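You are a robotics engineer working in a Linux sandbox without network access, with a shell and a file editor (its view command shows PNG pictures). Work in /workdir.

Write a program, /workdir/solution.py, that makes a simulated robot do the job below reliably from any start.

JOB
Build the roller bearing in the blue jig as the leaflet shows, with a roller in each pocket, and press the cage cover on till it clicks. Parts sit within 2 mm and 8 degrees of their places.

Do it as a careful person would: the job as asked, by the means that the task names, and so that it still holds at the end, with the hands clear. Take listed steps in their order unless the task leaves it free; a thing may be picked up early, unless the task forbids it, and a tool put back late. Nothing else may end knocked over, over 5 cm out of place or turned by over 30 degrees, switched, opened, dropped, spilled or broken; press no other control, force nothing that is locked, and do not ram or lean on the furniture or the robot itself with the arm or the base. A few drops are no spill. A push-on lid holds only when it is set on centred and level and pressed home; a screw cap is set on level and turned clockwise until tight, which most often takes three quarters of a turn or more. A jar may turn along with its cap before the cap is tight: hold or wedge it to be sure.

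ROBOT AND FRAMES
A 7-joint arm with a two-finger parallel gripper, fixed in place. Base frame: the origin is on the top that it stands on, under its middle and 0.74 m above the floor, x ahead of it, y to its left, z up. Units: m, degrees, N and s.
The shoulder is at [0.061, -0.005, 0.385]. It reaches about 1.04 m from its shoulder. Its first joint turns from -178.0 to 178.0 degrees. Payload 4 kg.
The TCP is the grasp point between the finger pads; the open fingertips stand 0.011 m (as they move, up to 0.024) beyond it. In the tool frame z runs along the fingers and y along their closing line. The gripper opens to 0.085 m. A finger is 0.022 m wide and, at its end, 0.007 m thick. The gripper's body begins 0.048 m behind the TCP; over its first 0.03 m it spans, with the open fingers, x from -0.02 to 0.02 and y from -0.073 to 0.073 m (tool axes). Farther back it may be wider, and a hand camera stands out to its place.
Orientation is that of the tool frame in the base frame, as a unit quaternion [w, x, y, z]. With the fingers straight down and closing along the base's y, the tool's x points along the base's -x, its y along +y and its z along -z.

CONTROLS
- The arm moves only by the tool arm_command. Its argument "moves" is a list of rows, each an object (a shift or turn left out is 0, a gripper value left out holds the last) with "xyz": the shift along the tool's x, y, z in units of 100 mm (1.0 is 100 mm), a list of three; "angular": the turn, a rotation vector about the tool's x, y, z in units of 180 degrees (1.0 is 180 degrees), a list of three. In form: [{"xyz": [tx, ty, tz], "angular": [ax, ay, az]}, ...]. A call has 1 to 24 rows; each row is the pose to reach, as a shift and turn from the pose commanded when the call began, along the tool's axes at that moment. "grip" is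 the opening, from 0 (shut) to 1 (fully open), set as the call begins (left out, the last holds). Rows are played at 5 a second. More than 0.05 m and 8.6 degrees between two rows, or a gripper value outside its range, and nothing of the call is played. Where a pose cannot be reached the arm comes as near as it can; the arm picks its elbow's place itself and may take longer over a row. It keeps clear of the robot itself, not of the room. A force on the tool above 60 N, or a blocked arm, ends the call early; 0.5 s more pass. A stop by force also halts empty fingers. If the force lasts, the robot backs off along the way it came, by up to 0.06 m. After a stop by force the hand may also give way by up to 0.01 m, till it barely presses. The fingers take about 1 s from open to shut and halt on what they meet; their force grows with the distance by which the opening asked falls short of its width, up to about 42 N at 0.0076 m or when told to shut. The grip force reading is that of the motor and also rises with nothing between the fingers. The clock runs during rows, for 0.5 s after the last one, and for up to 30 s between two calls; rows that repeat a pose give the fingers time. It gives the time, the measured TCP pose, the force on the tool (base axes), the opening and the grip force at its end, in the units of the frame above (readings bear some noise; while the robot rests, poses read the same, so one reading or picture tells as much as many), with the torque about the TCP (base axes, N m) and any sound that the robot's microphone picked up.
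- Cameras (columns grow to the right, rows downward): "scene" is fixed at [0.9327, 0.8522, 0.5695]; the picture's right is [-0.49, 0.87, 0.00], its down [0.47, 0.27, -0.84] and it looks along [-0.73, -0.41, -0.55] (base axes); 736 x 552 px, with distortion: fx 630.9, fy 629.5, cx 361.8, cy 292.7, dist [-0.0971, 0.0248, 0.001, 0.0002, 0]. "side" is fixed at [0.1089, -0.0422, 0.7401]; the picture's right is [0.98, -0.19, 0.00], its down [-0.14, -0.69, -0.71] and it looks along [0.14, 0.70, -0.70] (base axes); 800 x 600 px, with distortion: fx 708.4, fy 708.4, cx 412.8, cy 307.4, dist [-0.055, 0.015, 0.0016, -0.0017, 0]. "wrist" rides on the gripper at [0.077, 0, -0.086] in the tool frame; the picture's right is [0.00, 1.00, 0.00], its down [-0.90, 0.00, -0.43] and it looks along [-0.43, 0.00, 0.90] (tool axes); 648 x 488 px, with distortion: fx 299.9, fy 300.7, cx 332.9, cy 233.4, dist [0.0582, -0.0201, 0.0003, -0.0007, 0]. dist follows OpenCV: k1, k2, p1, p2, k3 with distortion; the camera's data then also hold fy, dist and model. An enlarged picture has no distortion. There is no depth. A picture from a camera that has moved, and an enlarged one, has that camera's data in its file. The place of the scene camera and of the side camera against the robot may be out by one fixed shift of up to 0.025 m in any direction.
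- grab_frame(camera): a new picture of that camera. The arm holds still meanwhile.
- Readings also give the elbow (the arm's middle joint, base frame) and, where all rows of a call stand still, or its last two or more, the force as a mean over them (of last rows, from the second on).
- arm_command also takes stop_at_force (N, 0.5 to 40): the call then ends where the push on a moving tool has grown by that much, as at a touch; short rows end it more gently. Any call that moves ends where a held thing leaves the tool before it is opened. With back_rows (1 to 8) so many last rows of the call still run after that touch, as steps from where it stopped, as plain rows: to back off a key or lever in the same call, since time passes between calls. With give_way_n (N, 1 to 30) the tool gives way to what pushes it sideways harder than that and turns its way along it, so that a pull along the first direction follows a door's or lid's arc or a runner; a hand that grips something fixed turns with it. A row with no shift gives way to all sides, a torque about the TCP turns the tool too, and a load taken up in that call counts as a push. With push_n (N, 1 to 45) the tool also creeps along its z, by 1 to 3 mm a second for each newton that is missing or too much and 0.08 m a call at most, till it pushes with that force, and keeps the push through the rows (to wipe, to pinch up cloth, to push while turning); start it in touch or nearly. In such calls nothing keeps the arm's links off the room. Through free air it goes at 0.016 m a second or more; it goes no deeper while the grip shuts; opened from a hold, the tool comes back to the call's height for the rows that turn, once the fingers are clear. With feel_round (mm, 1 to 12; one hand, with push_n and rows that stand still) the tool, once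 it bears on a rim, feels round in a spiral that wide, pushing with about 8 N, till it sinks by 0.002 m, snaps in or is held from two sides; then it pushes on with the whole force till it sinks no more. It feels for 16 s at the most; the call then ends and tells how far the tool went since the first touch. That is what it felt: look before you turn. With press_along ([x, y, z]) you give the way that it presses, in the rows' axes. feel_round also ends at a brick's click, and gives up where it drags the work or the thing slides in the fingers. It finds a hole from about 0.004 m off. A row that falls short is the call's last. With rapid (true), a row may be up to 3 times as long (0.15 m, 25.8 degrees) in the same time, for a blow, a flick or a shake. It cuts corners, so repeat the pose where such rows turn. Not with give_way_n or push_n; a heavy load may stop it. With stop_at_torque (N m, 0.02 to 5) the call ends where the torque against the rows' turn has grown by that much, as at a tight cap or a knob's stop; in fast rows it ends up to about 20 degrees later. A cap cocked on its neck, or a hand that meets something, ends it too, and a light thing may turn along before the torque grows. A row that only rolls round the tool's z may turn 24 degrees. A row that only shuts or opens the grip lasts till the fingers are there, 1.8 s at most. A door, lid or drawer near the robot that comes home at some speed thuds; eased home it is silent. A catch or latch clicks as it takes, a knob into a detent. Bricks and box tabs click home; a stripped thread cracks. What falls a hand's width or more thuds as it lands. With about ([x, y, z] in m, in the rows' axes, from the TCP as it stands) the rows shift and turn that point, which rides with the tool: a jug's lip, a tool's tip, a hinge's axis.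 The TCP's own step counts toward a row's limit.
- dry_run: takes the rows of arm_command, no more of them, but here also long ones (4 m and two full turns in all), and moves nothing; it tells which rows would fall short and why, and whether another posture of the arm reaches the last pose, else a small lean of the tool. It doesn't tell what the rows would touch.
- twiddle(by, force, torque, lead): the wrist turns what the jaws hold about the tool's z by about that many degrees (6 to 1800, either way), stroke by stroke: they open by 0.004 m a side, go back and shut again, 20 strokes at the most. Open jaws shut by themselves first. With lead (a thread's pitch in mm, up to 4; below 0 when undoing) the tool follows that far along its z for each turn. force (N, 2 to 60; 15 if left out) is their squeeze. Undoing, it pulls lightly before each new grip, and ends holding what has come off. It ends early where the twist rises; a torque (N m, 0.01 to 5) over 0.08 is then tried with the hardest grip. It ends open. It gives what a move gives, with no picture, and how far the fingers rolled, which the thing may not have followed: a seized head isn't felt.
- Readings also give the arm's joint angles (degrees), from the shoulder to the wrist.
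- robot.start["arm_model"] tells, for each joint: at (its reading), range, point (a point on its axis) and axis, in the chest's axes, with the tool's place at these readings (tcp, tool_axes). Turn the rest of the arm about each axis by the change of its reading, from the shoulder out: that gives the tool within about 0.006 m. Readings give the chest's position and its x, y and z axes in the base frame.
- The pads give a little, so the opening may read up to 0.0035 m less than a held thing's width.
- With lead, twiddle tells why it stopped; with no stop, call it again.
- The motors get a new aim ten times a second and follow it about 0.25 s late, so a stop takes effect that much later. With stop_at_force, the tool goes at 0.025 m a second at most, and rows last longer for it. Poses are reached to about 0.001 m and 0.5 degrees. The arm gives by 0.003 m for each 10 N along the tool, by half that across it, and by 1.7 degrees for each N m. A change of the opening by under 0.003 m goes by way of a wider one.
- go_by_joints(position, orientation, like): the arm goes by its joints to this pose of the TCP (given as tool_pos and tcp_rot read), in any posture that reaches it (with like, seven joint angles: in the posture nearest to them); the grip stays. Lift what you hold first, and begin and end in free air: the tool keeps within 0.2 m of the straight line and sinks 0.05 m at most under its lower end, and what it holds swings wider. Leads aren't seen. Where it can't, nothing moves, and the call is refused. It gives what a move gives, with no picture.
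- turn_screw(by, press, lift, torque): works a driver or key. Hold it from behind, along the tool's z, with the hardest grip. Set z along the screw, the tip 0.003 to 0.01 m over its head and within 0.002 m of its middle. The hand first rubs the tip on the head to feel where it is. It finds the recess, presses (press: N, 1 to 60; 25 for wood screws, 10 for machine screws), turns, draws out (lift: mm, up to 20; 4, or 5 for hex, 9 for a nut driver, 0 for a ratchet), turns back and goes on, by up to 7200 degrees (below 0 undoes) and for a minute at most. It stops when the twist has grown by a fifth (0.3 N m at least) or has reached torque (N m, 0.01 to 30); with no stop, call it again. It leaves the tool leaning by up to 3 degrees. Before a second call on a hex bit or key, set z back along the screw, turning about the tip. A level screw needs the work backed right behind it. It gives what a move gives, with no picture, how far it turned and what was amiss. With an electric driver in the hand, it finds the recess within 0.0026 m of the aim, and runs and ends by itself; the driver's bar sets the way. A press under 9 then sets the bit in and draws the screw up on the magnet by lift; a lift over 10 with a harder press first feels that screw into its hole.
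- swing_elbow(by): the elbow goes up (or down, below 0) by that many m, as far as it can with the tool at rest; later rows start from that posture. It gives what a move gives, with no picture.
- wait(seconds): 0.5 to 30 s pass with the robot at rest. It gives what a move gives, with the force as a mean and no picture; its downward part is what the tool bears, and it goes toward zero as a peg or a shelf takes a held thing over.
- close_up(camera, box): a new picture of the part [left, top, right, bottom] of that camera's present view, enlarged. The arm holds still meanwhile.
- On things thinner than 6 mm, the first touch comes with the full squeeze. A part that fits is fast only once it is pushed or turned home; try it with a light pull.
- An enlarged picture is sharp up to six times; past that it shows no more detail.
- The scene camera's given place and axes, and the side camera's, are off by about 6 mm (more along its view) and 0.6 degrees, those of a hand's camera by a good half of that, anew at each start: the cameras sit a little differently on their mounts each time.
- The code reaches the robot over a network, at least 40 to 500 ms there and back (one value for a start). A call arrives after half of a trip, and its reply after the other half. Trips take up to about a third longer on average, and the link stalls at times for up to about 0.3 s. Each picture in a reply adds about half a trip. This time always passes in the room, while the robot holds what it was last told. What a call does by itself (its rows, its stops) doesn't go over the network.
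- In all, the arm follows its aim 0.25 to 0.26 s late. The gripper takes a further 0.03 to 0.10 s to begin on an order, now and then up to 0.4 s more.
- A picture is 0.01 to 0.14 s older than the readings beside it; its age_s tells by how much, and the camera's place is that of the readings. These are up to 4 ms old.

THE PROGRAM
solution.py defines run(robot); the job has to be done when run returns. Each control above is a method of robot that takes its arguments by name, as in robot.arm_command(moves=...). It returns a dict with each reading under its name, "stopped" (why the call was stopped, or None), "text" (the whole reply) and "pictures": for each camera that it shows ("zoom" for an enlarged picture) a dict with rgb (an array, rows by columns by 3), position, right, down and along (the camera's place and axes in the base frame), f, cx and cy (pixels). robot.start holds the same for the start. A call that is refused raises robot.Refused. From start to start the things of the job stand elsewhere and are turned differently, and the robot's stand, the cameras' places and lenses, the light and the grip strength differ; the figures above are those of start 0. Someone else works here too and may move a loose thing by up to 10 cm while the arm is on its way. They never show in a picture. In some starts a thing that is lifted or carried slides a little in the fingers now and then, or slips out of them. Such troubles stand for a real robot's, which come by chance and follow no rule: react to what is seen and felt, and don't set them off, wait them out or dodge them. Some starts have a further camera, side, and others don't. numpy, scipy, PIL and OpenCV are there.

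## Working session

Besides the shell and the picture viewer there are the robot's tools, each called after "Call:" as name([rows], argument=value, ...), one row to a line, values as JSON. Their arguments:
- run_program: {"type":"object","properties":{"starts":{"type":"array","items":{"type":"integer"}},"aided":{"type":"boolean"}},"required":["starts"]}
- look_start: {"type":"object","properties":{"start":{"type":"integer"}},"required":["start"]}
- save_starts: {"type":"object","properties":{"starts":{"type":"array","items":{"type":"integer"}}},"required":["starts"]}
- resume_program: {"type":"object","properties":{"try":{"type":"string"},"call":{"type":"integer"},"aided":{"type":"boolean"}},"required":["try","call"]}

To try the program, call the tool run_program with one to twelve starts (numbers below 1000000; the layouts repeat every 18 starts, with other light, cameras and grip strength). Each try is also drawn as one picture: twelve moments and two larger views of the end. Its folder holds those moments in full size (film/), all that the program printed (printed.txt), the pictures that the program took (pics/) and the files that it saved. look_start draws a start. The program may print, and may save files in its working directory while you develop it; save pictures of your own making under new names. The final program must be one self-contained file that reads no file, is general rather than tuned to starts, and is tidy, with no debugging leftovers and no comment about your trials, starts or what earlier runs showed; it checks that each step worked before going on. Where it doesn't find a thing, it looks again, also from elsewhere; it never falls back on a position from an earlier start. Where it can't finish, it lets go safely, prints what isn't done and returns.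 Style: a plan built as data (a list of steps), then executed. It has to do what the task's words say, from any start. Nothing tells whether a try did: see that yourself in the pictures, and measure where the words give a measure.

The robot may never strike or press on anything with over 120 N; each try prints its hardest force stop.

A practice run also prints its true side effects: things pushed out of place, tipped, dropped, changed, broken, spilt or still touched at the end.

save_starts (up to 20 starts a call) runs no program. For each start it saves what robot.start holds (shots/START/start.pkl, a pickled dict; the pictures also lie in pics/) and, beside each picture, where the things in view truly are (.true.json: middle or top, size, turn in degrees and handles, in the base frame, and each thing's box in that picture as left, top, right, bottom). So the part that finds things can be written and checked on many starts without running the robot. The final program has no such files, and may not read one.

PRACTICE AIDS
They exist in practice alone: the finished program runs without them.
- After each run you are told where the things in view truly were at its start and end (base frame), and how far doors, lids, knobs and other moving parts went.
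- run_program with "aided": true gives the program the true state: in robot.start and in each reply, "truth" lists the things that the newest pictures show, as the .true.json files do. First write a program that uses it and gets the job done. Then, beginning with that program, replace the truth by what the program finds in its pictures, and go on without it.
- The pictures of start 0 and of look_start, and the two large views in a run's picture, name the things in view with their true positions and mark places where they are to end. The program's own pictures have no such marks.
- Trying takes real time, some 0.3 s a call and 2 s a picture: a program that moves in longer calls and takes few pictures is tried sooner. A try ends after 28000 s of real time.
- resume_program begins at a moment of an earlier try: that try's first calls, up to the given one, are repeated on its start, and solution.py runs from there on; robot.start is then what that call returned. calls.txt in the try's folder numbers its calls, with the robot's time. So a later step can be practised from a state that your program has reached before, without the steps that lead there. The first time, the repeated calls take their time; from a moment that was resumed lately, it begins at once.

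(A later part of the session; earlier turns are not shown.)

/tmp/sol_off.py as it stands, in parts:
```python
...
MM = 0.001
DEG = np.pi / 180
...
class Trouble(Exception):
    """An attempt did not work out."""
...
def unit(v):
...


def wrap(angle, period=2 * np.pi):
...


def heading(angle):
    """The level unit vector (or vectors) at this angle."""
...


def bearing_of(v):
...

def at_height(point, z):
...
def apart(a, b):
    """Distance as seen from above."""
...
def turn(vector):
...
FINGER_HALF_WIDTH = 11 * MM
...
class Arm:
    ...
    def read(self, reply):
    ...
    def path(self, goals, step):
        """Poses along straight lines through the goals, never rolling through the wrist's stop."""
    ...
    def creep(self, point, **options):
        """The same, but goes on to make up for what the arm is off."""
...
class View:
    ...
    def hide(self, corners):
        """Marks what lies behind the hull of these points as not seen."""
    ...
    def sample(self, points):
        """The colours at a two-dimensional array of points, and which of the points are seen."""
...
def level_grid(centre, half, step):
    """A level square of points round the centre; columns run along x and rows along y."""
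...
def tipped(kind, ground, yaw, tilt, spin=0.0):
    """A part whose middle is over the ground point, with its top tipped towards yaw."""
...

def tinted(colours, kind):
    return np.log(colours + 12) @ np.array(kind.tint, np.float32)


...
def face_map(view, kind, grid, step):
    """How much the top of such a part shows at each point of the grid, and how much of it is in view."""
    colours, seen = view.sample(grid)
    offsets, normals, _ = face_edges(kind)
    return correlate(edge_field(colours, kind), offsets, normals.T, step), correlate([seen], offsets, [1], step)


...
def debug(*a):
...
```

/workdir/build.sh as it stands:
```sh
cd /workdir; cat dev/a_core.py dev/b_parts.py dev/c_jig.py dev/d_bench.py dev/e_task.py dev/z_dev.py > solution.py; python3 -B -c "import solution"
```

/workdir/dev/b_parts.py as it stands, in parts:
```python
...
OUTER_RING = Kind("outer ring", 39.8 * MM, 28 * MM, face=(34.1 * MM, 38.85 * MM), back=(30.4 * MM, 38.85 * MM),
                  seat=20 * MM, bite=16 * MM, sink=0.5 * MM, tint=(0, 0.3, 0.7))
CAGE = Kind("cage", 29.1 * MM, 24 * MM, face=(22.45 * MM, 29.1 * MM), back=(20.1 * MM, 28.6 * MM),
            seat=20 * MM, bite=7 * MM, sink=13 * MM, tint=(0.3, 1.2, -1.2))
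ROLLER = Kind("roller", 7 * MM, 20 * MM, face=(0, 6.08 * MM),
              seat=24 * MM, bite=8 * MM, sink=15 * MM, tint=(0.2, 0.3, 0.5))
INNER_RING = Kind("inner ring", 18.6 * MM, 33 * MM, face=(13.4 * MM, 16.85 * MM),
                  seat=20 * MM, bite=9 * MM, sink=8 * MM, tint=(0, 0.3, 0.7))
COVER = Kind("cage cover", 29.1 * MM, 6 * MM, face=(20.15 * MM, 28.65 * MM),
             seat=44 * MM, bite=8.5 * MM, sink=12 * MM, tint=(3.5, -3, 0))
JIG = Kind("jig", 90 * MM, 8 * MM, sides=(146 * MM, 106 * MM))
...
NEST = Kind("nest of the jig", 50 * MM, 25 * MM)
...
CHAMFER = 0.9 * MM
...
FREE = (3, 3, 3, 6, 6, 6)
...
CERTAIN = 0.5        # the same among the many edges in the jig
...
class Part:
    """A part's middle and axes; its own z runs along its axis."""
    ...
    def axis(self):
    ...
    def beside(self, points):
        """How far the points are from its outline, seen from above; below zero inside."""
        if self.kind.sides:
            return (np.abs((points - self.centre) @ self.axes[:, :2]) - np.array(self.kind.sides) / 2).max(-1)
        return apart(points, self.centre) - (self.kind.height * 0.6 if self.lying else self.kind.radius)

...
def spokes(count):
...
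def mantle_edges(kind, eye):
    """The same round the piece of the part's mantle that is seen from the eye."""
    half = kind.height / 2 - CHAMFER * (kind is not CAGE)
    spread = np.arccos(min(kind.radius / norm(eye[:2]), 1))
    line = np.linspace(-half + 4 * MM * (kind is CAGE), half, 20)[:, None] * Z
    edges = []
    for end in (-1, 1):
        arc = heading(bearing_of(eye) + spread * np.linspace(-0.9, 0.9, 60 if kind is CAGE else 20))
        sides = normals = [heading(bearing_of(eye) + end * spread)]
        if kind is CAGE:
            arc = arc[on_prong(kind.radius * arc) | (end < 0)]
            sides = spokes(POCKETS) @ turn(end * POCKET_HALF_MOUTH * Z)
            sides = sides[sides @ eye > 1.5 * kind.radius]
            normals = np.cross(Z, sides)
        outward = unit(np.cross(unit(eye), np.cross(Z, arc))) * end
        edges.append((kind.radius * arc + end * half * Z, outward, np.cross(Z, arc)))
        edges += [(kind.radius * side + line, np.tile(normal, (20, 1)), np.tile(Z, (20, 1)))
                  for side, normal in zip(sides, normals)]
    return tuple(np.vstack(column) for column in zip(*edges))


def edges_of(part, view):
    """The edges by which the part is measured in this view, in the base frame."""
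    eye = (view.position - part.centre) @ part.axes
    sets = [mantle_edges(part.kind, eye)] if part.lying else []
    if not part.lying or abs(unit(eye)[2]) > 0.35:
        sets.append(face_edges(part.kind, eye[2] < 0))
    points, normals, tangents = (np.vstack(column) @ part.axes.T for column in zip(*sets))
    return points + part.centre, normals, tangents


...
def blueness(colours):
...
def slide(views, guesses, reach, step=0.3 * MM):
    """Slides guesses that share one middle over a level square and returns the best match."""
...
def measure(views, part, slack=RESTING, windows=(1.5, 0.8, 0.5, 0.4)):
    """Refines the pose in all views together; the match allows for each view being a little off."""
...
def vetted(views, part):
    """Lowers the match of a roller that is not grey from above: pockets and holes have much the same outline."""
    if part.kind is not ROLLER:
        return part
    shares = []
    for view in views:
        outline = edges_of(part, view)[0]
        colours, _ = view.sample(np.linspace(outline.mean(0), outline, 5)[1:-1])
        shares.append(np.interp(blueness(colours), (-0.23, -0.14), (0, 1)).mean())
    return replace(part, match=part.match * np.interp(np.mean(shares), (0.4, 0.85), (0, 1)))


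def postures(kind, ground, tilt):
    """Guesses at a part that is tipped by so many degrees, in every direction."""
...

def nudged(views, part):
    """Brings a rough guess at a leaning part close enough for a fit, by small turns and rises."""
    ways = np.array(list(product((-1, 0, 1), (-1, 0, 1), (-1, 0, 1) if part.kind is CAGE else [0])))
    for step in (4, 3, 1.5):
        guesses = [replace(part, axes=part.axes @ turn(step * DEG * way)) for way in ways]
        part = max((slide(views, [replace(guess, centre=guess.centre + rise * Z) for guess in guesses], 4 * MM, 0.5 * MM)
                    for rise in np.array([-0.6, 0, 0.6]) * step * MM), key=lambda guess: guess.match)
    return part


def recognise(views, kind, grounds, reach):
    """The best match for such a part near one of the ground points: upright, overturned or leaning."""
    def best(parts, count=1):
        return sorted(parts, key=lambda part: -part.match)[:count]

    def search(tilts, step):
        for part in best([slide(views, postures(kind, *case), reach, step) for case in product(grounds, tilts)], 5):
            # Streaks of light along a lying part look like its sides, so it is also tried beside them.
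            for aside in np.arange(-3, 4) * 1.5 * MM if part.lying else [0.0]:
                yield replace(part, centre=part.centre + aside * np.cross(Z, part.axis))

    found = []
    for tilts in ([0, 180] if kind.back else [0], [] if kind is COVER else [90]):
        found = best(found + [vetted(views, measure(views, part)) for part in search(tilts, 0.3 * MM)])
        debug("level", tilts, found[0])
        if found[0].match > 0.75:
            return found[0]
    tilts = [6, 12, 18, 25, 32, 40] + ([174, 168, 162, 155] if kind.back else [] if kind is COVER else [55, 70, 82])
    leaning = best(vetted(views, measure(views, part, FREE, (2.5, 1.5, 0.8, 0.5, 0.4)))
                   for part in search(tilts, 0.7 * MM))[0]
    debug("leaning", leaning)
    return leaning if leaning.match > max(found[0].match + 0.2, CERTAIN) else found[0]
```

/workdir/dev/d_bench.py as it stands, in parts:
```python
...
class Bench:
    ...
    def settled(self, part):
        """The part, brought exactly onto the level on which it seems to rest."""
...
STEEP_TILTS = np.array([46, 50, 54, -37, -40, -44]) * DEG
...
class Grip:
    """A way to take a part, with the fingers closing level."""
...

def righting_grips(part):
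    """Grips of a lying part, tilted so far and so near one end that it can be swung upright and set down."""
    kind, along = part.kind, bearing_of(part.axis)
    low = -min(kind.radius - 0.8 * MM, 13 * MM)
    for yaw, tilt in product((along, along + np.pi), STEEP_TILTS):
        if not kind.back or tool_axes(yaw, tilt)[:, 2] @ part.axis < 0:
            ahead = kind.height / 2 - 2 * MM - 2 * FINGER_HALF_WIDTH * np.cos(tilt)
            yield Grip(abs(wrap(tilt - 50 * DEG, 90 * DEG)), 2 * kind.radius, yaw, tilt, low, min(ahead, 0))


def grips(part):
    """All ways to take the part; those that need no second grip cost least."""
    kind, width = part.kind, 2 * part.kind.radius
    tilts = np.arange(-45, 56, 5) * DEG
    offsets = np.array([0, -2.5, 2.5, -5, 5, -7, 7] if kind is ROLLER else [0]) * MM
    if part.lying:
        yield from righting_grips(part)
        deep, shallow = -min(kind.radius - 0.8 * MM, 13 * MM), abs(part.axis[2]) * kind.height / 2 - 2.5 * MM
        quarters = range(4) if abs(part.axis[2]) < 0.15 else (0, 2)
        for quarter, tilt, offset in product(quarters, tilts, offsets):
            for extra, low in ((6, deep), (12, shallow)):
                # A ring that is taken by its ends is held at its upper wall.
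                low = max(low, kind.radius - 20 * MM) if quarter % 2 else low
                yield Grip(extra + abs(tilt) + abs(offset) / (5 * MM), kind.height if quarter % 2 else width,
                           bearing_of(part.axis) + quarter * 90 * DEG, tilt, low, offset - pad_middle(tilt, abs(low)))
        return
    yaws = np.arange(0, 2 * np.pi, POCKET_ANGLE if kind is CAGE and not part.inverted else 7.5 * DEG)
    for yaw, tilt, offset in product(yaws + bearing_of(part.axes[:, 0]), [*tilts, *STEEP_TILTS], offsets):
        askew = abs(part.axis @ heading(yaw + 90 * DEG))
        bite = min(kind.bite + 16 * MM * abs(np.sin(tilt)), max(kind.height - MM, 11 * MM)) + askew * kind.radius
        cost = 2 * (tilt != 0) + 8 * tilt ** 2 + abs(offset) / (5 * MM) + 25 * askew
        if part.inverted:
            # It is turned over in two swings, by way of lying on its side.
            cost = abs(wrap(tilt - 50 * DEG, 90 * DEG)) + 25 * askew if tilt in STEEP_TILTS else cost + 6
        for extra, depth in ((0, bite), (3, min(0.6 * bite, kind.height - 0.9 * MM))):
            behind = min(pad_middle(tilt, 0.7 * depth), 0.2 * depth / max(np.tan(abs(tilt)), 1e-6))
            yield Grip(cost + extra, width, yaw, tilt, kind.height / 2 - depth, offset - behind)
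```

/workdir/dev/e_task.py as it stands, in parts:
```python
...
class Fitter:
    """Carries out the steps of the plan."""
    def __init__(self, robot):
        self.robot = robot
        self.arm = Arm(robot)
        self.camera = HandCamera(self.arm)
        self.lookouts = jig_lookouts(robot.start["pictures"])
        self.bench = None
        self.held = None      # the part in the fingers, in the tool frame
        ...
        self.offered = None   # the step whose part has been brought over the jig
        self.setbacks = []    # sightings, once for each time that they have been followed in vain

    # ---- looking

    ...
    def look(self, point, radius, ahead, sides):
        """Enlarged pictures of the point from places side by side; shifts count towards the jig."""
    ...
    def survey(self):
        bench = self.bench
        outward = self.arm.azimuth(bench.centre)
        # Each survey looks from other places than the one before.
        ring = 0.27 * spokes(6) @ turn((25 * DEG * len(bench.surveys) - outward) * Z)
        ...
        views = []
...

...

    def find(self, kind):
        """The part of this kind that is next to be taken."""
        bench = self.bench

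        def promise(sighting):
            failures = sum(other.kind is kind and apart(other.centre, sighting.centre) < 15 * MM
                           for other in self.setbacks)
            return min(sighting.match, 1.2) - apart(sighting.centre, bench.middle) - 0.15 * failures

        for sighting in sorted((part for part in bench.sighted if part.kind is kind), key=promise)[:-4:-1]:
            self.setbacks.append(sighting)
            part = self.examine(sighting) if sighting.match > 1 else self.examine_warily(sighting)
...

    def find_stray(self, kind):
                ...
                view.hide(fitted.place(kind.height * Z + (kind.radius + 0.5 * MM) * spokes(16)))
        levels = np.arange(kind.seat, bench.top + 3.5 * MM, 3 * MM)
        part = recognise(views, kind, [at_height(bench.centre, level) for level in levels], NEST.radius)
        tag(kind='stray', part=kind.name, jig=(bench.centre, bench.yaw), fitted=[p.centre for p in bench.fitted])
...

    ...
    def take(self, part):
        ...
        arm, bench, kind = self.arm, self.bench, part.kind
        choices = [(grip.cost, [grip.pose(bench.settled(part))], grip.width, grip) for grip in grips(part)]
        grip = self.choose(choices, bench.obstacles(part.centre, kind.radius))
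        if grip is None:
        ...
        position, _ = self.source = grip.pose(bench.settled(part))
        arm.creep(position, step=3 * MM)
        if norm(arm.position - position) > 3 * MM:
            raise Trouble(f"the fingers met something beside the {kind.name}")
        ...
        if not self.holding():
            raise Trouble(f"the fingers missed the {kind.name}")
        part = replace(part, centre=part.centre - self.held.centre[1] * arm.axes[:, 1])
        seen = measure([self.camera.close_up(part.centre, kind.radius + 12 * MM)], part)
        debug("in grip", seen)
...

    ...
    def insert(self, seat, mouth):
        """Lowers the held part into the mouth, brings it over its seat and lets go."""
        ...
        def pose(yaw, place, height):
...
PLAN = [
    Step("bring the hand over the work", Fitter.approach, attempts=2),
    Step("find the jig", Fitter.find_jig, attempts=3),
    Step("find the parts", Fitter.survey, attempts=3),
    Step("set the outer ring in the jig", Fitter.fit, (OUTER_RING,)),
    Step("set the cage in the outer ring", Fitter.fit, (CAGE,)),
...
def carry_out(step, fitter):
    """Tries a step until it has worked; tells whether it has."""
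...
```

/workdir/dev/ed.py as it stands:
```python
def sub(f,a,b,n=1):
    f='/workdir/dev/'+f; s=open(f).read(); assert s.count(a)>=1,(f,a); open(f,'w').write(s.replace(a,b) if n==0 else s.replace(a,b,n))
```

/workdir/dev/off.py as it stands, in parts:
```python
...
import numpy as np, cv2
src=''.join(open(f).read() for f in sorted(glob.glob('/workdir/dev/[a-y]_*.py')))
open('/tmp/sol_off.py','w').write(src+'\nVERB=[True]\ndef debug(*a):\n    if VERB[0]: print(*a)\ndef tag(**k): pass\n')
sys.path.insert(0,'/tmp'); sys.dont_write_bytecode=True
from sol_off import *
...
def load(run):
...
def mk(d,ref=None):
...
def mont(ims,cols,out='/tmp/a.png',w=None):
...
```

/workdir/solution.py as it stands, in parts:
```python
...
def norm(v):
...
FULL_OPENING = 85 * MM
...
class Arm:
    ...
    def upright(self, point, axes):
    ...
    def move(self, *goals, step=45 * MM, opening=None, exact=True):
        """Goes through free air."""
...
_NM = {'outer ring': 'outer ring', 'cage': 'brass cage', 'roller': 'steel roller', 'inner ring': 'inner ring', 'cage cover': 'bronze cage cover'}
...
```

```bash
cd /workdir/dev; cat > /tmp/e.py <<'E'
import sys; sys.path.insert(0,'/workdir/dev')
from ed import sub
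s=open('b_parts.py').read()
s=s[:s.index('def nudged')]+'''def nudged(views, part):
    """Brings a rough guess at a leaning part close enough for a fit, by small turns and rises."""
    ways = np.array(list(product((-1, 0, 1), (-1, 0, 1), (-1, 0, 1) if part.kind is CAGE else [0])))
    for step in (4, 3, 1.5):
        turned = part.axes @ turn(step * DEG * ways)
        tries = [slide(views, [Part(part.kind, part.centre + rise * Z, axes) for axes in turned], 4 * MM, 0.5 * MM)
                 for rise in np.array([-0.6, 0, 0.6]) * step * MM]
        part = max(tries, key=lambda guess: guess.match)
    return part


def recognise(views, kind, grounds, reach):
    """The best match for such a part near one of the ground points: upright, overturned or leaning."""
    def best(parts, count=1):
        return sorted(parts, key=lambda part: -part.match)[:count]

    def search(tilts, step):
        return best([slide(views, postures(kind, *case), reach, step) for case in product(grounds, tilts)], 5)

    def fits(guesses, *options):
        for guess in guesses:
            # Streaks of light along a lying part look like its sides, so it is also tried beside them.
            for aside in np.arange(-3, 4) * 1.5 * MM if guess.lying else [0.0]:
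                moved = replace(guess, centre=guess.centre + aside * np.cross(Z, guess.axis))
                yield vetted(views, measure(views, moved, *options))

    found = []
    for tilts in ([0, 180] if kind.back else [0], [] if kind is COVER else [90]):
        found = best([*found, *fits(search(tilts, 0.3 * MM))])
        debug("level", tilts, found[0])
        if found[0].match > 0.75:
            return found[0]
    tilts = [6, 12, 18, 25, 32, 40, 48, 56, 65, 74, 82]
    guesses = search(tilts + [180 - tilt for tilt in tilts if kind.back], 0.7 * MM)
    guesses += [nudged(views, guess) for guess in guesses]
    leaning = best(fits(guesses, FREE, (2.5, 1.5, 0.8, 0.5, 0.4)))[0]
    debug("leaning", leaning)
    return leaning if leaning.match > max(found[0].match + 0.2, CERTAIN) else found[0]
'''
open('b_parts.py','w').write(s)
sub('e_task.py','''    def find(self, kind):
        """The part of this kind that is next to be taken."""
        bench = self.bench

        def promise(sighting):
            failures = sum(other.kind is kind and apart(other.centre, sighting.centre) < 15 * MM
                           for other in self.setbacks)
            return min(sighting.match, 1.2) - apart(sighting.centre, bench.middle) - 0.15 * failures

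        for sighting in sorted((part for part in bench.sighted if part.kind is kind), key=promise)[:-4:-1]:
''','''    def promise(self, sighting):
        """Near 1 for a clear sighting close to the work that has not been followed in vain."""
        failures = sum(other.kind is sighting.kind and apart(other.centre, sighting.centre) < 15 * MM
                       for other in self.setbacks)
        return min(sighting.match, 1.2) - apart(sighting.centre, self.bench.middle) - 0.15 * failures

    def find(self, kind):
        """The part of this kind that is next to be taken."""
        bench = self.bench
        for sighting in sorted((part for part in bench.sighted if part.kind is kind), key=self.promise)[:-4:-1]:
''')
sub('e_task.py','''        bench = self.bench
        views = self.look(at_height(bench.centre, 40 * MM), 55 * MM + kind.radius, 90 * MM, (-0.05, 0.0, 0.05))
''','''        bench, reach = self.bench, NEST.radius + 0.35 * kind.radius
        if kind is not ROLLER and any(part.kind is kind and self.promise(part) > 0.8 for part in bench.sighted):
            return None
        views = self.look(at_height(bench.centre, 40 * MM), 55 * MM + kind.radius, 90 * MM, (-0.05, 0.0, 0.05))
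''')
sub('e_task.py','''        levels = np.arange(kind.seat, bench.top + 3.5 * MM, 3 * MM)
        part = recognise(views, kind, [at_height(bench.centre, level) for level in levels], NEST.radius)''','''        levels = [0.0, JIG.height, *np.arange(min(kind.seat, NEST.height + MM), bench.top + 3.5 * MM, 3 * MM)]
        part = recognise(views, kind, [at_height(bench.centre, level) for level in levels[2 * (kind is ROLLER):]], reach)''')
E
python3 /tmp/e.py; cat > tst.py <<'E'
import sys,time; sys.path.insert(0,'/workdir/dev')
from off import *
K={k.name:k for k in (OUTER_RING,CAGE,ROLLER,INNER_RING,COVER)}
def dbg(*a):
    p=a[-1]
    if isinstance(p,Part): print('   ',*a[:-1],(p.centre/MM).round(1),round(np.arccos(p.axis[2])/DEG),round(float(p.match),2),end=';')
sol_off.debug=dbg
def case(run,i):
    V=load(run); d=V[i]; t=time.time()
    if d['kind']=='stray':
        kind=K[d['part']]; views=[mk(v) for v in V[i-2:i+1]]; c=d['jig'][0]
        top={'outer ring':25,'cage cover':53}.get(kind.name,48)*MM
        if kind is ROLLER:
            for v in views:
                for f in d['fitted'][2:]: v.hide(f+10*MM*Z+7.5*MM*spokes(16))
        levels = [0.0, JIG.height, *np.arange(min(kind.seat, NEST.height + MM), top + 3.5 * MM, 3 * MM)][2*(kind is ROLLER):]
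        p=recognise(views,kind,[at_height(c,l) for l in levels],NEST.radius+.35*kind.radius)
    else:
        p=recognise([mk(v) for v in V[i-1:i+1]],K[d['sighting'][0]],d['sighting'][1],d.get('reach',.015))
    print(f' => {p.match:.2f} {time.time()-t:.0f}s',flush=True)
if __name__=='__main__':
    C=pickle.load(open('/tmp/cases.pkl','rb'))
    for c in eval(sys.argv[1]):
        print(*c); case(*c[:2])
E
cat > /tmp/pick.py <<'E'
E
(python3 tst.py "[c for c in C if c[2]=='stray' and c[3]=='cage cover'][:5]+[c for c in C if c[2]=='stray' and c[3]=='inner ring'][:1]" > /tmp/o1 2>&1 & python3 tst.py "[c for c in C if c[2]=='examine' and c[3] in('cage','cage cover') and (not c[4] or c[4][0][1]>4)][::2]+[c for c in C if c[2]=='stray' and c[3]=='roller'][::4]+[c for c in C if c[2]=='stray' and c[3]=='outer ring'][:1]" >/tmp/o2 2>&1; wait); cat /tmp/o1 /tmp/o2
```

```text
027_start1011 521 stray cage cover []
    level [0] [ 351.4 -234.9   47.1] 0 0.27;    level [] [ 351.4 -234.9   47.1] 0 0.27;    leaning [ 351.8 -245.8   33. ] 58 0.43; => 0.27 81s
027_start1011 546 stray cage cover []
    level [0] [ 350.9 -234.3   43.8] 0 0.3;    level [] [ 350.9 -234.3   43.8] 0 0.3;    leaning [ 352.5 -245.9   35.8] 55 0.44; => 0.30 80s
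027_start306 510 stray cage cover []
    level [0] [199.6 510.7  49.7] 0 0.24;    level [] [199.6 510.7  49.7] 0 0.24;    leaning [211.  500.   21.9] 54 0.33; => 0.24 76s
027_start306 535 stray cage cover []
    level [0] [199.9 511.1  50. ] 0 0.24;    level [] [199.9 511.1  50. ] 0 0.24;    leaning [234.8 535.8  34.9] 66 0.51; => 0.51 79s
027_start306 556 stray cage cover []
    level [0] [199.5 508.8  43.9] 0 0.23;    level [] [199.5 508.8  43.9] 0 0.23;    leaning [200.3 521.6  64.1] 50 0.4; => 0.23 74s
027_start1011 464 stray inner ring []
    level [0] [ 353.7 -234.4   16.4] 0 0.3;    level [90] [ 353.7 -234.4   16.4] 0 0.3;    leaning [ 355.9 -237.    22.1] 12 0.36; => 0.30 132s
016_start204 34 examine cage []
    level [0, 180] [462.4  79.2  11.9] 0 0.13;    level [90] [480.8  79.3  28.9] 90 0.18;    leaning [451.5  66.7  29.6] 100 0.26; => 0.18 60s
016_start204 42 examine cage cover []
    level [0] [471.   86.1   3. ] 0 0.15;    level [] [471.   86.1   3. ] 0 0.15;    leaning [473.5  81.7  25.5] 73 0.35; => 0.15 12s
027_start1011 548 examine cage cover [([0.46, -0.216, 0.013], 21)]
    level [0] [ 461.5 -214.1    3. ] 0 0.24;    level [] [ 461.5 -214.1    3. ] 0 0.24;    leaning [ 460.3 -216.4   13.4] 22 0.84; => 0.84 8s
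027_start306 512 examine cage cover []
    level [0] [319.2 608.    2.4] 0 0.99; => 0.99 0s
027_start308 119 examine cage []
    level [0, 180] [440.8 180.5  11.9] 180 0.22;    level [90] [440.8 182.8  36.1] 90 0.22;    leaning [441.6 186.5  19.9] 158 0.3; => 0.22 70s
027_start1011 190 stray roller []
    level [0] [ 375.1 -256.4   60.9] 0 0.02;    level [90] [ 310.  -211.8   43. ] 90 0.27;    leaning [ 343.4 -202.5   38.9] 42 0.16; => 0.27 98s
027_start1011 343 stray roller [([0.368, -0.252, 0.034], 180), ([0.35, -0.259, 0.034], 180)]
    level [0] [ 342.9 -225.4   61. ] 0 0.26;    level [90] [ 326.6 -207.2   40. ] 90 0.31;    leaning [ 331.6 -216.4   47.7] 38 0.34; => 0.31 96s
027_start306 235 stray roller [([0.201, 0.511, 0.039], 180)]
    level [0] [201.3 512.1  39.7] 0 0.99; => 0.99 1s
027_start306 410 stray roller [([0.2, 0.481, 0.034], 180), ([0.175, 0.507, 0.034], 180)]
    level [0] [155.2 512.1  46. ] 0 0.26;    level [90] [202.3 517.   42.9] 90 0.29;    leaning [193.1 484.5  44.2] 43 0.41; => 0.29 87s
027_start1011 50 stray outer ring []
    level [0, 180] [ 353.8 -236.3   22.6] 0 0.31;    level [90] [ 353.8 -236.3   22.6] 0 0.31;    leaning [ 351.7 -234.3   16.5] 6 0.29; => 0.31 130s
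```

```bash
cd /workdir/dev; cat > /tmp/e.py <<'E'
import sys; sys.path.insert(0,'/workdir/dev')
from ed import sub
sub('b_parts.py','''    half = kind.height / 2 - CHAMFER * (kind is not CAGE)
''','''    half = kind.height / 2 - min(kind.radius - kind.face[1], CHAMFER)
''')
sub('b_parts.py','half, 20)[:, None] * Z','half, 4 if kind is COVER else 20)[:, None] * Z')
sub('b_parts.py','60 if kind is CAGE else 20))','60 if kind.radius > kind.height else 20))')
sub('b_parts.py','np.tile(normal, (20, 1)), np.tile(Z, (20, 1)))','np.tile(normal, (len(line), 1)), np.tile(Z, (len(line), 1)))')
sub('b_parts.py','''    """Lowers the match of a roller that is not grey from above: pockets and holes have much the same outline."""
    if part.kind is not ROLLER:
        return part
    shares = []
    for view in views:
        outline = edges_of(part, view)[0]
        colours, _ = view.sample(np.linspace(outline.mean(0), outline, 5)[1:-1])
        shares.append(np.interp(blueness(colours), (-0.23, -0.14), (0, 1)).mean())
''','''    """Lowers the match of a roller that is not grey or a steep cover that is not bronze: such outlines are common."""
    if part.kind is not ROLLER and not (part.kind is COVER and part.lying):
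        return part
    shares = []
    for view in views:
        outline, normals, _ = edges_of(part, view)
        inside = np.linspace(outline.mean(0), outline, 5)[1:-1] if part.kind is ROLLER else [outline - MM * normals]
        grey = np.interp(blueness(view.sample(np.array(inside))[0]), (-0.23, -0.14), (0, 1)).mean()
        shares.append(grey if part.kind is ROLLER else 1 - grey)
''')
E
python3 /tmp/e.py; (python3 tst.py "[c for c in C if c[2]=='stray' and c[3]=='cage cover'][:4]" > /tmp/o1 2>&1 & python3 tst.py "[c for c in C if c[2]=='stray' and c[3]=='cage cover'][4:]" >/tmp/o2 2>&1; wait); cat /tmp/o1 /tmp/o2 | sed 's/.*leaning//'
```

```text
Traceback (most recent call last):
  File "/workdir/dev/tst.py", line 3, in <module>
    K={k.name:k for k in (OUTER_RING,CAGE,ROLLER,INNER_RING,COVER)}
                          ^^^^^^^^^^
NameError: name 'OUTER_RING' is not defined
027_start306 556 stray cage cover []
 [189.1 479.4  34.5] 82 0.0; => 0.23 83s
027_start306 577 stray cage cover []
 [188.  478.8  33.2] 82 0.0; => 0.23 83s
027_start306 598 stray cage cover []
 [205.9 527.5  30.3] 45 0.2; => 0.23 79s
```

```bash
cd /workdir/dev; python3 - <<'E'
s=open('off.py').read()
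s=s.replace("open('/tmp/sol_off.py','w').write(","os.makedirs(f'/tmp/so{os.getpid()}',exist_ok=True); open(f'/tmp/so{os.getpid()}/sol_off.py','w').write(").replace("sys.path.insert(0,'/tmp')","sys.path.insert(0,f'/tmp/so{os.getpid()}')")
open('off.py','w').write(s)
E
cat > /tmp/e.py <<'E'
import sys; sys.path.insert(0,'/workdir/dev')
from ed import sub
sub('b_parts.py','''        colours, seen = view.sample(grid)
        gx, gy =''','''        colours, seen = view.sample(grid)
        if kind is COVER and guesses[0].lying:
            seen &= ndimage.minimum_filter(greyness(colours), 5) < 0.5
        gx, gy =''')
sub('b_parts.py','''def tinted(''','''def greyness(colours):
    """1 for steel and the jig, 0 for brass, bronze and wood."""
    return np.interp(blueness(colours), (-0.23, -0.14), (0, 1))


def tinted(''')
sub('b_parts.py','np.interp(blueness(view.sample(np.array(inside))[0]), (-0.23, -0.14), (0, 1)).mean()','greyness(view.sample(np.array(inside))[0]).mean()')
E
python3 /tmp/e.py; (python3 tst.py "[c for c in C if c[2]=='stray' and c[3]=='cage cover'][:4]" > /tmp/o1 2>&1 & python3 tst.py "[c for c in C if c[2]=='stray' and c[3]=='cage cover'][4:]" >/tmp/o2 2>&1; wait); cat /tmp/o1 /tmp/o2 | sed 's/.*leaning//'
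```

```text
027_start1011 521 stray cage cover []
 [ 349.8 -233.4   42.2] 7 0.32; => 0.27 67s
027_start1011 546 stray cage cover []
 [ 350.4 -233.7   43.1] 7 0.31; => 0.30 65s
027_start306 510 stray cage cover []
 [199.8 508.2  42.9] 16 0.28; => 0.24 69s
027_start306 535 stray cage cover []
 [232.4 533.8  31.5] 72 0.32; => 0.24 70s
027_start306 556 stray cage cover []
 [232.7 533.7  32.7] 72 0.3; => 0.23 67s
027_start306 577 stray cage cover []
 [232.3 534.1  31.8] 71 0.35; => 0.23 69s
027_start306 598 stray cage cover []
 [231.7 534.5  31.8] 72 0.31; => 0.23 72s
```

```bash
cd /workdir/dev; cat > /tmp/e.py <<'E'
import sys; sys.path.insert(0,'/workdir/dev')
from ed import sub
sub('b_parts.py','''    if not part.lying or abs(unit(eye)[2]) > 0.35:''','''    if not part.lying or part.kind is COVER or abs(unit(eye)[2]) > 0.35:''')
E
python3 /tmp/e.py; (python3 tst.py "[c for c in C if c[2]=='stray' and c[3]=='cage cover'][2:5]" > /tmp/o1 2>&1 & python3 tst.py "[c for c in C if c[2]=='stray' and c[3]=='cage cover'][5:]" >/tmp/o2 2>&1; wait); cat /tmp/o1 /tmp/o2 | sed 's/.*leaning//'
```

```text
027_start306 510 stray cage cover []
 [199.8 508.2  42.9] 16 0.28; => 0.24 73s
027_start306 535 stray cage cover []
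 [233.2 533.4  34. ] 73 0.28; => 0.24 75s
027_start306 556 stray cage cover []
 [200.  508.2  42.6] 16 0.28; => 0.23 78s
027_start306 577 stray cage cover []
 [200.1 509.4  44.9] 13 0.29; => 0.23 76s
027_start306 598 stray cage cover []
 [231.8 534.6  31.9] 72 0.3; => 0.23 79s
```

```bash
cd /workdir/dev; cat > /tmp/t.py <<'E'
import sys,time; sys.path.insert(0,'/workdir/dev')
from off import *
V=load('027_start306')
d=V[535]
views=[mk(v) for v in V[533:536]]
c=d['jig'][0]
def f(q): return f"{q.match:.2f} {((q.centre-c)/MM).round(1)} {np.arccos(q.axis[2])/DEG:.0f} {bearing_of(q.axis)/DEG:.0f}"
for l in (0,8):
    for tilt in (56,65,74,82):
        p=slide(views,postures(COVER,at_height(c,l*MM),tilt),0.06,0.7*MM); n=nudged(views,p)
        q=measure(views,n,FREE,(2.5,1.5,.8,.5,.4))
        print(l,tilt,f(p),'->',f(n),'->',f(q),f'{vetted(views,q).match:.2f}')
t=tipped(COVER,c+np.array([35,28.7,7.1])*MM,40*DEG,66*DEG)
q=measure(views,t,FREE)
print(f(slide(views,[t],.003,.5*MM)),f(q),vetted(views,q).match)
mont([np.hstack([v.sample(level_grid(t.centre,.04,.25*MM))[0],np.dstack([greyness(v.sample(level_grid(t.centre,.04,.25*MM))[0])*255]*3)]) for v in views[::2]],2)
E
python3 /tmp/t.py
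```

```text
0 56 0.21 [39.2 29.4 25.8] 56 -150 -> 0.25 [36.7 28.4 30. ] 60 -156 -> 0.20 [36.5 28.1 30.3] 59 -157 0.04
0 65 0.27 [37.1 27.3 27.6] 65 45 -> 0.55 [34.6 27.8 32.7] 67 39 -> 0.60 [35.  28.4 34.1] 65 40 0.56
0 74 0.35 [34.3 25.2 28.8] 74 45 -> 0.55 [34.8 27.7 33. ] 67 41 -> 0.60 [34.9 28.4 34.1] 65 40 0.57
0 82 0.41 [35.  25.9 29.2] 82 45 -> 0.44 [32.5 26.4 31.9] 74 39 -> 0.30 [32.3 26.4 31.2] 72 38 0.28
8 56 0.27 [39.9 32.2 33.8] 56 45 -> 0.55 [35.4 28.2 33.5] 65 40 -> 0.61 [35.  28.3 34.1] 65 40 0.58
8 65 0.25 [36.4 30.1 35.6] 65 45 -> 0.55 [34.9 27.6 33.2] 67 41 -> 0.60 [35.  28.3 34. ] 65 40 0.57
8 74 0.34 [32.9 28.  36.8] 74 45 -> 0.56 [34.9 28.5 33.5] 66 39 -> 0.60 [34.9 28.4 34.1] 65 40 0.57
8 82 0.43 [35.  28.7 37.2] 82 45 -> 0.43 [33.  26.2 33.9] 74 38 -> 0.28 [33.  26.1 33.8] 73 38 0.25
0.54 [35.  28.7 34.9] 66 40 0.60 [35.  28.4 34.2] 65 40 0.560456389272918
```

View /tmp/a.png

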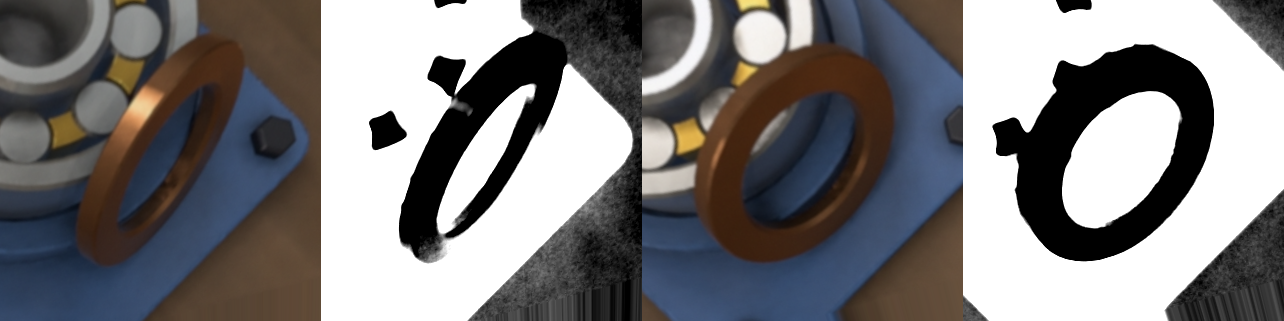

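```bash
cd /workdir/dev; cat > /tmp/e.py <<'E'
import sys; sys.path.insert(0,'/workdir/dev')
from ed import sub
sub('b_parts.py','''    guesses = search(tilts + [180 - tilt for tilt in tilts if kind.back], 0.7 * MM)
    guesses += [nudged(views, guess) for guess in guesses]
''','''    rough = [search([tilt], 0.7 * MM) for tilt in tilts + [180 - tilt for tilt in tilts if kind.back]]
    guesses = best(sum(rough, []), 5) + [nudged(views, guess) for guess in best([some[0] for some in rough], 8)]
''')
E
python3 /tmp/e.py; (python3 tst.py "[c for c in C if c[2]=='stray' and c[3]=='cage cover'][1:5]" > /tmp/o1 2>&1 & python3 tst.py "[c for c in C if c[2]=='stray' and c[3]=='cage cover'][5:]+[c for c in C if c[2]=='stray' and c[3]=='roller'][-1:]" >/tmp/o2 2>&1; wait); cat /tmp/o1 /tmp/o2 | sed 's/.*leaning//'
```

```text
027_start1011 546 stray cage cover []
 [ 350.4 -233.7   43.1] 7 0.31; => 0.30 86s
027_start306 510 stray cage cover []
 [199.8 508.2  42.9] 16 0.28; => 0.24 91s
027_start306 535 stray cage cover []
 [234.8 535.5  34.1] 65 0.57; => 0.57 93s
027_start306 556 stray cage cover []
 [234.6 535.6  34.9] 66 0.58; => 0.58 85s
027_start306 577 stray cage cover []
 [234.6 535.6  34.4] 65 0.56; => 0.56 88s
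027_start306 598 stray cage cover []
 [234.6 535.7  34.4] 65 0.59; => 0.59 92s
027_start306 410 stray roller [([0.2, 0.481, 0.034], 180), ([0.175, 0.507, 0.034], 180)]
 [189.5 484.7  39.2] 36 0.4; => 0.29 116s
```

```bash
cd /workdir/dev; cat > /tmp/e.py <<'E'
import sys; sys.path.insert(0,'/workdir/dev')
from ed import sub
sub('b_parts.py','''    guesses = best(sum(rough, []), 5) + [nudged(views, guess) for guess in best([some[0] for some in rough], 8)]
''','''    guesses = best(sum(rough, []), 5)
    guesses += [nudged(views, guess) for guess in best([some[0] for some in rough], 8) if kind is not ROLLER]
''')
sub('b_parts.py','''        return apart(points, self.centre) - (self.kind.height * 0.6 if self.lying else self.kind.radius)''','''        radius = max(0.6 * self.kind.height, 0.8 * self.kind.radius) if self.lying else self.kind.radius
        return apart(points, self.centre) - radius''')
sub('d_bench.py','''            ahead = kind.height / 2 - 2 * MM - 2 * FINGER_HALF_WIDTH * np.cos(tilt)
            yield Grip(abs(wrap(tilt - 50 * DEG, 90 * DEG)), 2 * kind.radius, yaw, tilt, low, min(ahead, 0))
''','''            ahead = min(max(kind.height / 2 - 2 * MM, 8 * MM) - 2 * FINGER_HALF_WIDTH * np.cos(tilt), 0)
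            # Where the far end dips, the whole grip is tipped along with the part.
            dip = -np.sign(tilt) * np.arctan(part.axis[2] / (part.axis @ heading(yaw)))
            ahead, _, height = turn(dip * Y) @ [ahead, 0, low]
            yield Grip(abs(wrap(tilt - 50 * DEG, 90 * DEG)) - dip, 2 * kind.radius,
                       yaw, tilt - np.sign(tilt) * dip, height, ahead)
''')
sub('e_task.py','''        self.setbacks = []    # sightings, once for each time that they have been followed in vain
''','''        self.setbacks = []    # sightings, once for each time that they have been followed in vain
        self.misgrips = []    # the tool's axes at each grip that has failed since the last good one
''')
sub('e_task.py','''        choices = [(grip.cost, [grip.pose(bench.settled(part))], grip.width, grip) for grip in grips(part)]
''','''        choices, settled = [], bench.settled(part)
        for grip in grips(part):
            position, axes = grip.pose(settled)
            repeats = sum(np.abs(np.diag(axes.T @ other)).min() > 0.95 for other in self.misgrips)
            choices.append((grip.cost + 3 * repeats, [(position, axes)], grip.width, grip))
''')
sub('e_task.py','''        arm.creep(position, step=3 * MM)
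''','''        self.misgrips.append(axes)
        arm.creep(position, step=3 * MM)
''')
sub('e_task.py','''            raise Trouble(f"the fingers missed the {kind.name}")
''','''            raise Trouble(f"the fingers missed the {kind.name}")
        self.misgrips.clear()
''')
sub('e_task.py','''        levels = [0.0, JIG.height, *np.arange(min(kind.seat, NEST.height + MM), bench.top + 3.5 * MM, 3 * MM)]
        part = recognise(views, kind, [at_height(bench.centre, level) for level in levels[2 * (kind is ROLLER):]], reach)''','''        levels = list(np.arange(min(kind.seat, NEST.height + MM), bench.top + 3.5 * MM, 3 * MM))
        levels += [] if kind is ROLLER else [0.0, JIG.height]
        part = recognise(views, kind, [at_height(bench.centre, level) for level in levels], reach)''')
E
python3 /tmp/e.py; sed -n '/^class Grip/,/^def pad_middle/p' d_bench.py
```

```text
class Grip:
    """A way to take a part, with the fingers closing level."""
    cost: float
    width: float
    yaw: float
    tilt: float
    low: float     # height of the fingers' lowest corner over the part's middle
    ahead: float   # how far that corner lies beyond the part's middle, the way the fingers point

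    def pose(self, part):
        axes = tool_axes(self.yaw, self.tilt)
        way = 1 if self.tilt >= 0 else -1
        corner = part.centre + self.low * Z + way * self.ahead * heading(self.yaw)
        return corner - axes @ [-way * FINGER_HALF_WIDTH, 0, fingertip(self.width)], axes


def pad_middle(tilt, height):
```

```bash
cd /workdir/dev; cat > /tmp/e.py <<'E'
import sys; sys.path.insert(0,'/workdir/dev')
from ed import sub
s=open('d_bench.py').read()
a=s.index('def righting_grips'); b=s.index('def grips(part)')
s=s[:a]+'''def righting_grips(part):
    """Grips of a lying part, tilted so far and so near one end that it can be swung upright and set down."""
    kind, along = part.kind, bearing_of(part.axis)
    for yaw, tilt in product((along, along + np.pi), STEEP_TILTS):
        # Where its far end dips, the whole grip is tipped along with the part.
        dip = -np.sign(tilt) * np.arctan(part.axis[2] / (part.axis @ heading(yaw)))
        if dip < abs(tilt) and not (kind.back and tilt * heading(yaw) @ part.axis > 0):
            depth = max(kind.height / 2 - 2 * MM, 8 * MM) - 2 * FINGER_HALF_WIDTH * np.cos(tilt)
            ahead, _, low = turn(dip * Y) @ [min(depth, 0), 0, -min(kind.radius - 0.8 * MM, 13 * MM)]
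            cost = abs(wrap(tilt - 50 * DEG, 90 * DEG)) - dip
            yield Grip(cost, 2 * kind.radius, yaw, tilt - np.sign(tilt) * dip, low, ahead)


'''+s[b:]
open('d_bench.py','w').write(s)
sub('e_task.py',"# the tool's axes at each grip that has failed since the last good one","# the part's middle and the tool's axes at each grip that has failed")
sub('e_task.py','''        choices, settled = [], bench.settled(part)
''','''        failed = [axes for centre, axes in self.misgrips if apart(centre, part.centre) < 5 * MM]
        choices, settled = [], bench.settled(part)
''')
sub('e_task.py','for other in self.misgrips)','for other in failed)')
sub('e_task.py','self.misgrips.append(axes)','self.misgrips.append((part.centre, axes))')
sub('e_task.py','self.misgrips.clear()','self.misgrips.pop()')
E
python3 /tmp/e.py; cd /workdir; cat > dev/exp7.txt <<'E'

# ---- experiment: resume after a drop; what is fitted is taken from the truth
def _run(robot):
    f = Fitter(robot); f.arm.grip(FULL_OPENING)
    f.arm.move(f.arm.upright(at_height(f.arm.aim, 0.3), f.arm.aim_axes), exact=False)
    f.lookouts = [at_height(f.arm.aim, 0)] + f.lookouts
    carry_out(PLAN[1], f); carry_out(PLAN[2], f)
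    T = [t for v in _VIEWS for t in v['truth'] or []]; done = 0
    for step in PLAN[3:]:
        if step.arguments:
            seat = f.bench.seat(*step.arguments)
            if any(t['name'] == _NM[seat.kind.name] and norm(np.array(t['centre']) - seat.centre) < 0.003 for t in T):
                f.bench.fitted.append(seat); continue
            if done: continue
            done = 1; f.offered = (seat.kind, (step.arguments + (0,))[1])
        elif step.action is Fitter.press_cover and len(f.bench.fitted) < 12: continue
        if not carry_out(step, f): print("failed", step.name); break
E
sh build.sh && cat dev/exp7.txt >> solution.py; sed -n 2305,2314p runs/027_start306/calls.txt | cut -c1-120; sed -n 117,124p runs/027_start1013/calls.txt | cut -c1-100; sed -n '/^def jig_lookouts/,/^def find_mark/p' dev/c_jig.py
```

```text
2305 3775.6 s arm_command
2306 3776.9 s wait
2307 3778.2 s arm_command
2308 3779.9 s wait
2309 3781.3 s arm_command
2310 3782.7 s arm_command
2311 3784.5 s arm_command
2312 3785.8 s wait
2313 3789.4 s arm_command
2314 3790.7 s wait
117 176.8 s wait
118 177.8 s arm_command
119 179.4 s wait
120 180.6 s arm_command
121 181.6 s arm_command
122 183.2 s arm_command
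123 184.2 s wait
124 186.5 s arm_command
def jig_lookouts(pictures):
    """Places at which to look for the jig, the likeliest first; they keep to the middle of the workplace."""
    views = {name: View(picture) for name, picture in pictures.items()}
    # The scene camera is aimed at the middle of the work, which the upright leaflet lifts over the bench.
    middle = at_height(views["scene"].on_plane(views["scene"].centre, 0.1), 0.0)
    ways = [plate.foot - middle for plate in blue_plates(views.values(), middle, reach=0.3)[:1]]
    ways += [np.zeros(3), *(0.07 * spokes(4)), *(0.14 * spokes(6))]
    return [middle + min(norm(way), 0.14) * unit(way) for way in ways]


def find_mark(view, point, radius):
```

Call:
resume_program(try="027_start1013", call=120, aided=true)

```text
start 1013: the program ran to its end; ended at 181 s after 0 calls; force stops 0; side effects: none; picture: runs/028_start1013/film.png
truly, at the start (base frame, m): outer ring middle [0.378, 0.315, 0.014], turned 174.0 degrees; brass cage middle [0.413, 0.097, 0.012], turned 131.0 degrees; steel roller middle [0.703, 0.126, 0.01], turned 151.0 degrees; steel roller middle [0.723, 0.313, 0.01], turned 133.0 degrees; steel roller middle [0.595, 0.225, 0.01], turned 15.0 degrees; steel roller middle [0.693, 0.275, 0.01], turned 113.0 degrees; steel roller middle [0.571, 0.148, 0.01], turned -7.0 degrees; steel roller middle [0.948, 0.142, 0.01], turned -139.0 degrees; steel roller middle [0.905, 0.275, 0.01], turned -88.0 degrees; steel roller middle [0.552, 0.243, 0.018], turned -178.0 degrees; inner ring middle [0.39, 0.201, 0.017], turned -150.0 degrees; bronze cage cover middle [0.817, 0.084, 0.017], turned -20.0 degrees; drilled beech board middle [0.71, 0.212, 0.008], turned 0.0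 degrees; ribbed beech block middle [0.817, 0.084, 0.007], turned -20.0 degrees
truly, at the end (base frame, m): outer ring middle [0.608, 0.375, 0.04], turned 12.0 degrees; brass cage middle [0.413, 0.097, 0.012], turned 131.0 degrees; steel roller middle [0.703, 0.126, 0.01], turned 151.0 degrees; steel roller middle [0.723, 0.313, 0.01], turned 133.0 degrees; steel roller middle [0.595, 0.225, 0.01], turned 15.0 degrees; steel roller middle [0.693, 0.275, 0.01], turned 113.0 degrees; steel roller middle [0.571, 0.148, 0.01], turned -7.0 degrees; steel roller middle [0.948, 0.142, 0.01], turned -139.0 degrees; steel roller middle [0.905, 0.275, 0.01], turned -88.0 degrees; steel roller middle [0.552, 0.243, 0.018], turned -178.0 degrees; inner ring middle [0.39, 0.201, 0.017], turned -150.0 degrees; bronze cage cover middle [0.817, 0.084, 0.017], turned -20.0 degrees; drilled beech board middle [0.71, 0.212, 0.008], turned 0.0 degrees; leaflet middle [0.564, 0.486, 0.133], turned 3.0 degrees; ribbed beech block middle [0.817, 0.084, 0.007], turned -20.0 degrees; bronze guide bush middle [0.087, 0.242, 0.013], turned 0.0 degrees
Traceback (most recent call last):
  File "solution.py", line 1750, in run
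    _run(robot)
    ~~~~^^^^^^^
  File "solution.py", line 1759, in _run
    f = Fitter(robot); f.arm.grip(FULL_OPENING)
  File "solution.py", line 1217, in __init__
    self.camera = HandCamera(self.arm)
                  ~~~~~~~~~~^^^^^^^^^^
  File "solution.py", line 379, in __init__
    self.lens = arm.robot.start["pictures"]["wrist"]
                ~~~~~~~~~~~~~~~~~~~~~~~~~~~^^^^^^^^^
KeyError: 'wrist'
```

```bash
cd /workdir; sed -i 's/^    f = Fitter(robot); f.arm.grip(FULL_OPENING)/    robot.start["pictures"] = {c: robot.grab_frame(camera=c)["pictures"][c] for c in ("scene", "wrist")}\n&/' dev/exp7.txt; sh build.sh && cat dev/exp7.txt >> solution.py
```

```text
(no output)
```

Call:
resume_program(try="027_start1013", call=120, aided=true)

```text
start 1013: the program ran to its end; ended at 1387 s after 729 calls; force stops 0; side effects: none; picture: runs/029_start1013/film.png
truly, at the start (base frame, m): outer ring middle [0.378, 0.315, 0.014], turned 174.0 degrees; brass cage middle [0.413, 0.097, 0.012], turned 131.0 degrees; steel roller middle [0.703, 0.126, 0.01], turned 151.0 degrees; steel roller middle [0.723, 0.313, 0.01], turned 133.0 degrees; steel roller middle [0.595, 0.225, 0.01], turned 15.0 degrees; steel roller middle [0.693, 0.275, 0.01], turned 113.0 degrees; steel roller middle [0.571, 0.148, 0.01], turned -7.0 degrees; steel roller middle [0.948, 0.142, 0.01], turned -139.0 degrees; steel roller middle [0.905, 0.275, 0.01], turned -88.0 degrees; steel roller middle [0.552, 0.243, 0.018], turned -178.0 degrees; inner ring middle [0.39, 0.201, 0.017], turned -150.0 degrees; bronze cage cover middle [0.817, 0.084, 0.017], turned -20.0 degrees; drilled beech board middle [0.71, 0.212, 0.008], turned 0.0 degrees; ribbed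 beech block middle [0.817, 0.084, 0.007], turned -20.0 degrees
truly, at the end (base frame, m): outer ring middle [0.618, 0.091, 0.04], turned -168.0 degrees; brass cage middle [0.413, 0.097, 0.012], turned 131.0 degrees; steel roller middle [0.703, 0.126, 0.01], turned 151.0 degrees; steel roller middle [0.723, 0.313, 0.01], turned 133.0 degrees; steel roller middle [0.595, 0.225, 0.01], turned 15.0 degrees; steel roller middle [0.693, 0.275, 0.01], turned 113.0 degrees; steel roller middle [0.571, 0.148, 0.01], turned -7.0 degrees; steel roller middle [0.948, 0.142, 0.01], turned -139.0 degrees; steel roller middle [0.905, 0.275, 0.01], turned -88.0 degrees; steel roller middle [0.552, 0.243, 0.018], turned -178.0 degrees; inner ring middle [0.39, 0.201, 0.017], turned -150.0 degrees; bronze cage cover middle [0.817, 0.084, 0.017], turned -20.0 degrees; drilled beech board middle [0.71, 0.212, 0.008], turned 0.0 degrees; ribbed beech block middle [0.817, 0.084, 0.007], turned -20.0 degrees; leaflet middle [0.564, 0.486, 0.133], turned 3.0 degrees
set the outer ring in the jig: there is no free spot for the outer ring
set the outer ring in the jig: there is no free spot for the outer ring
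set the outer ring in the jig: there is no free spot for the outer ring
set the outer ring in the jig: there is no free spot for the outer ring
set the outer ring in the jig: the hand cannot get at the outer ring
set the outer ring in the jig: the hand cannot get at the outer ring
failed set the outer ring in the jig
```

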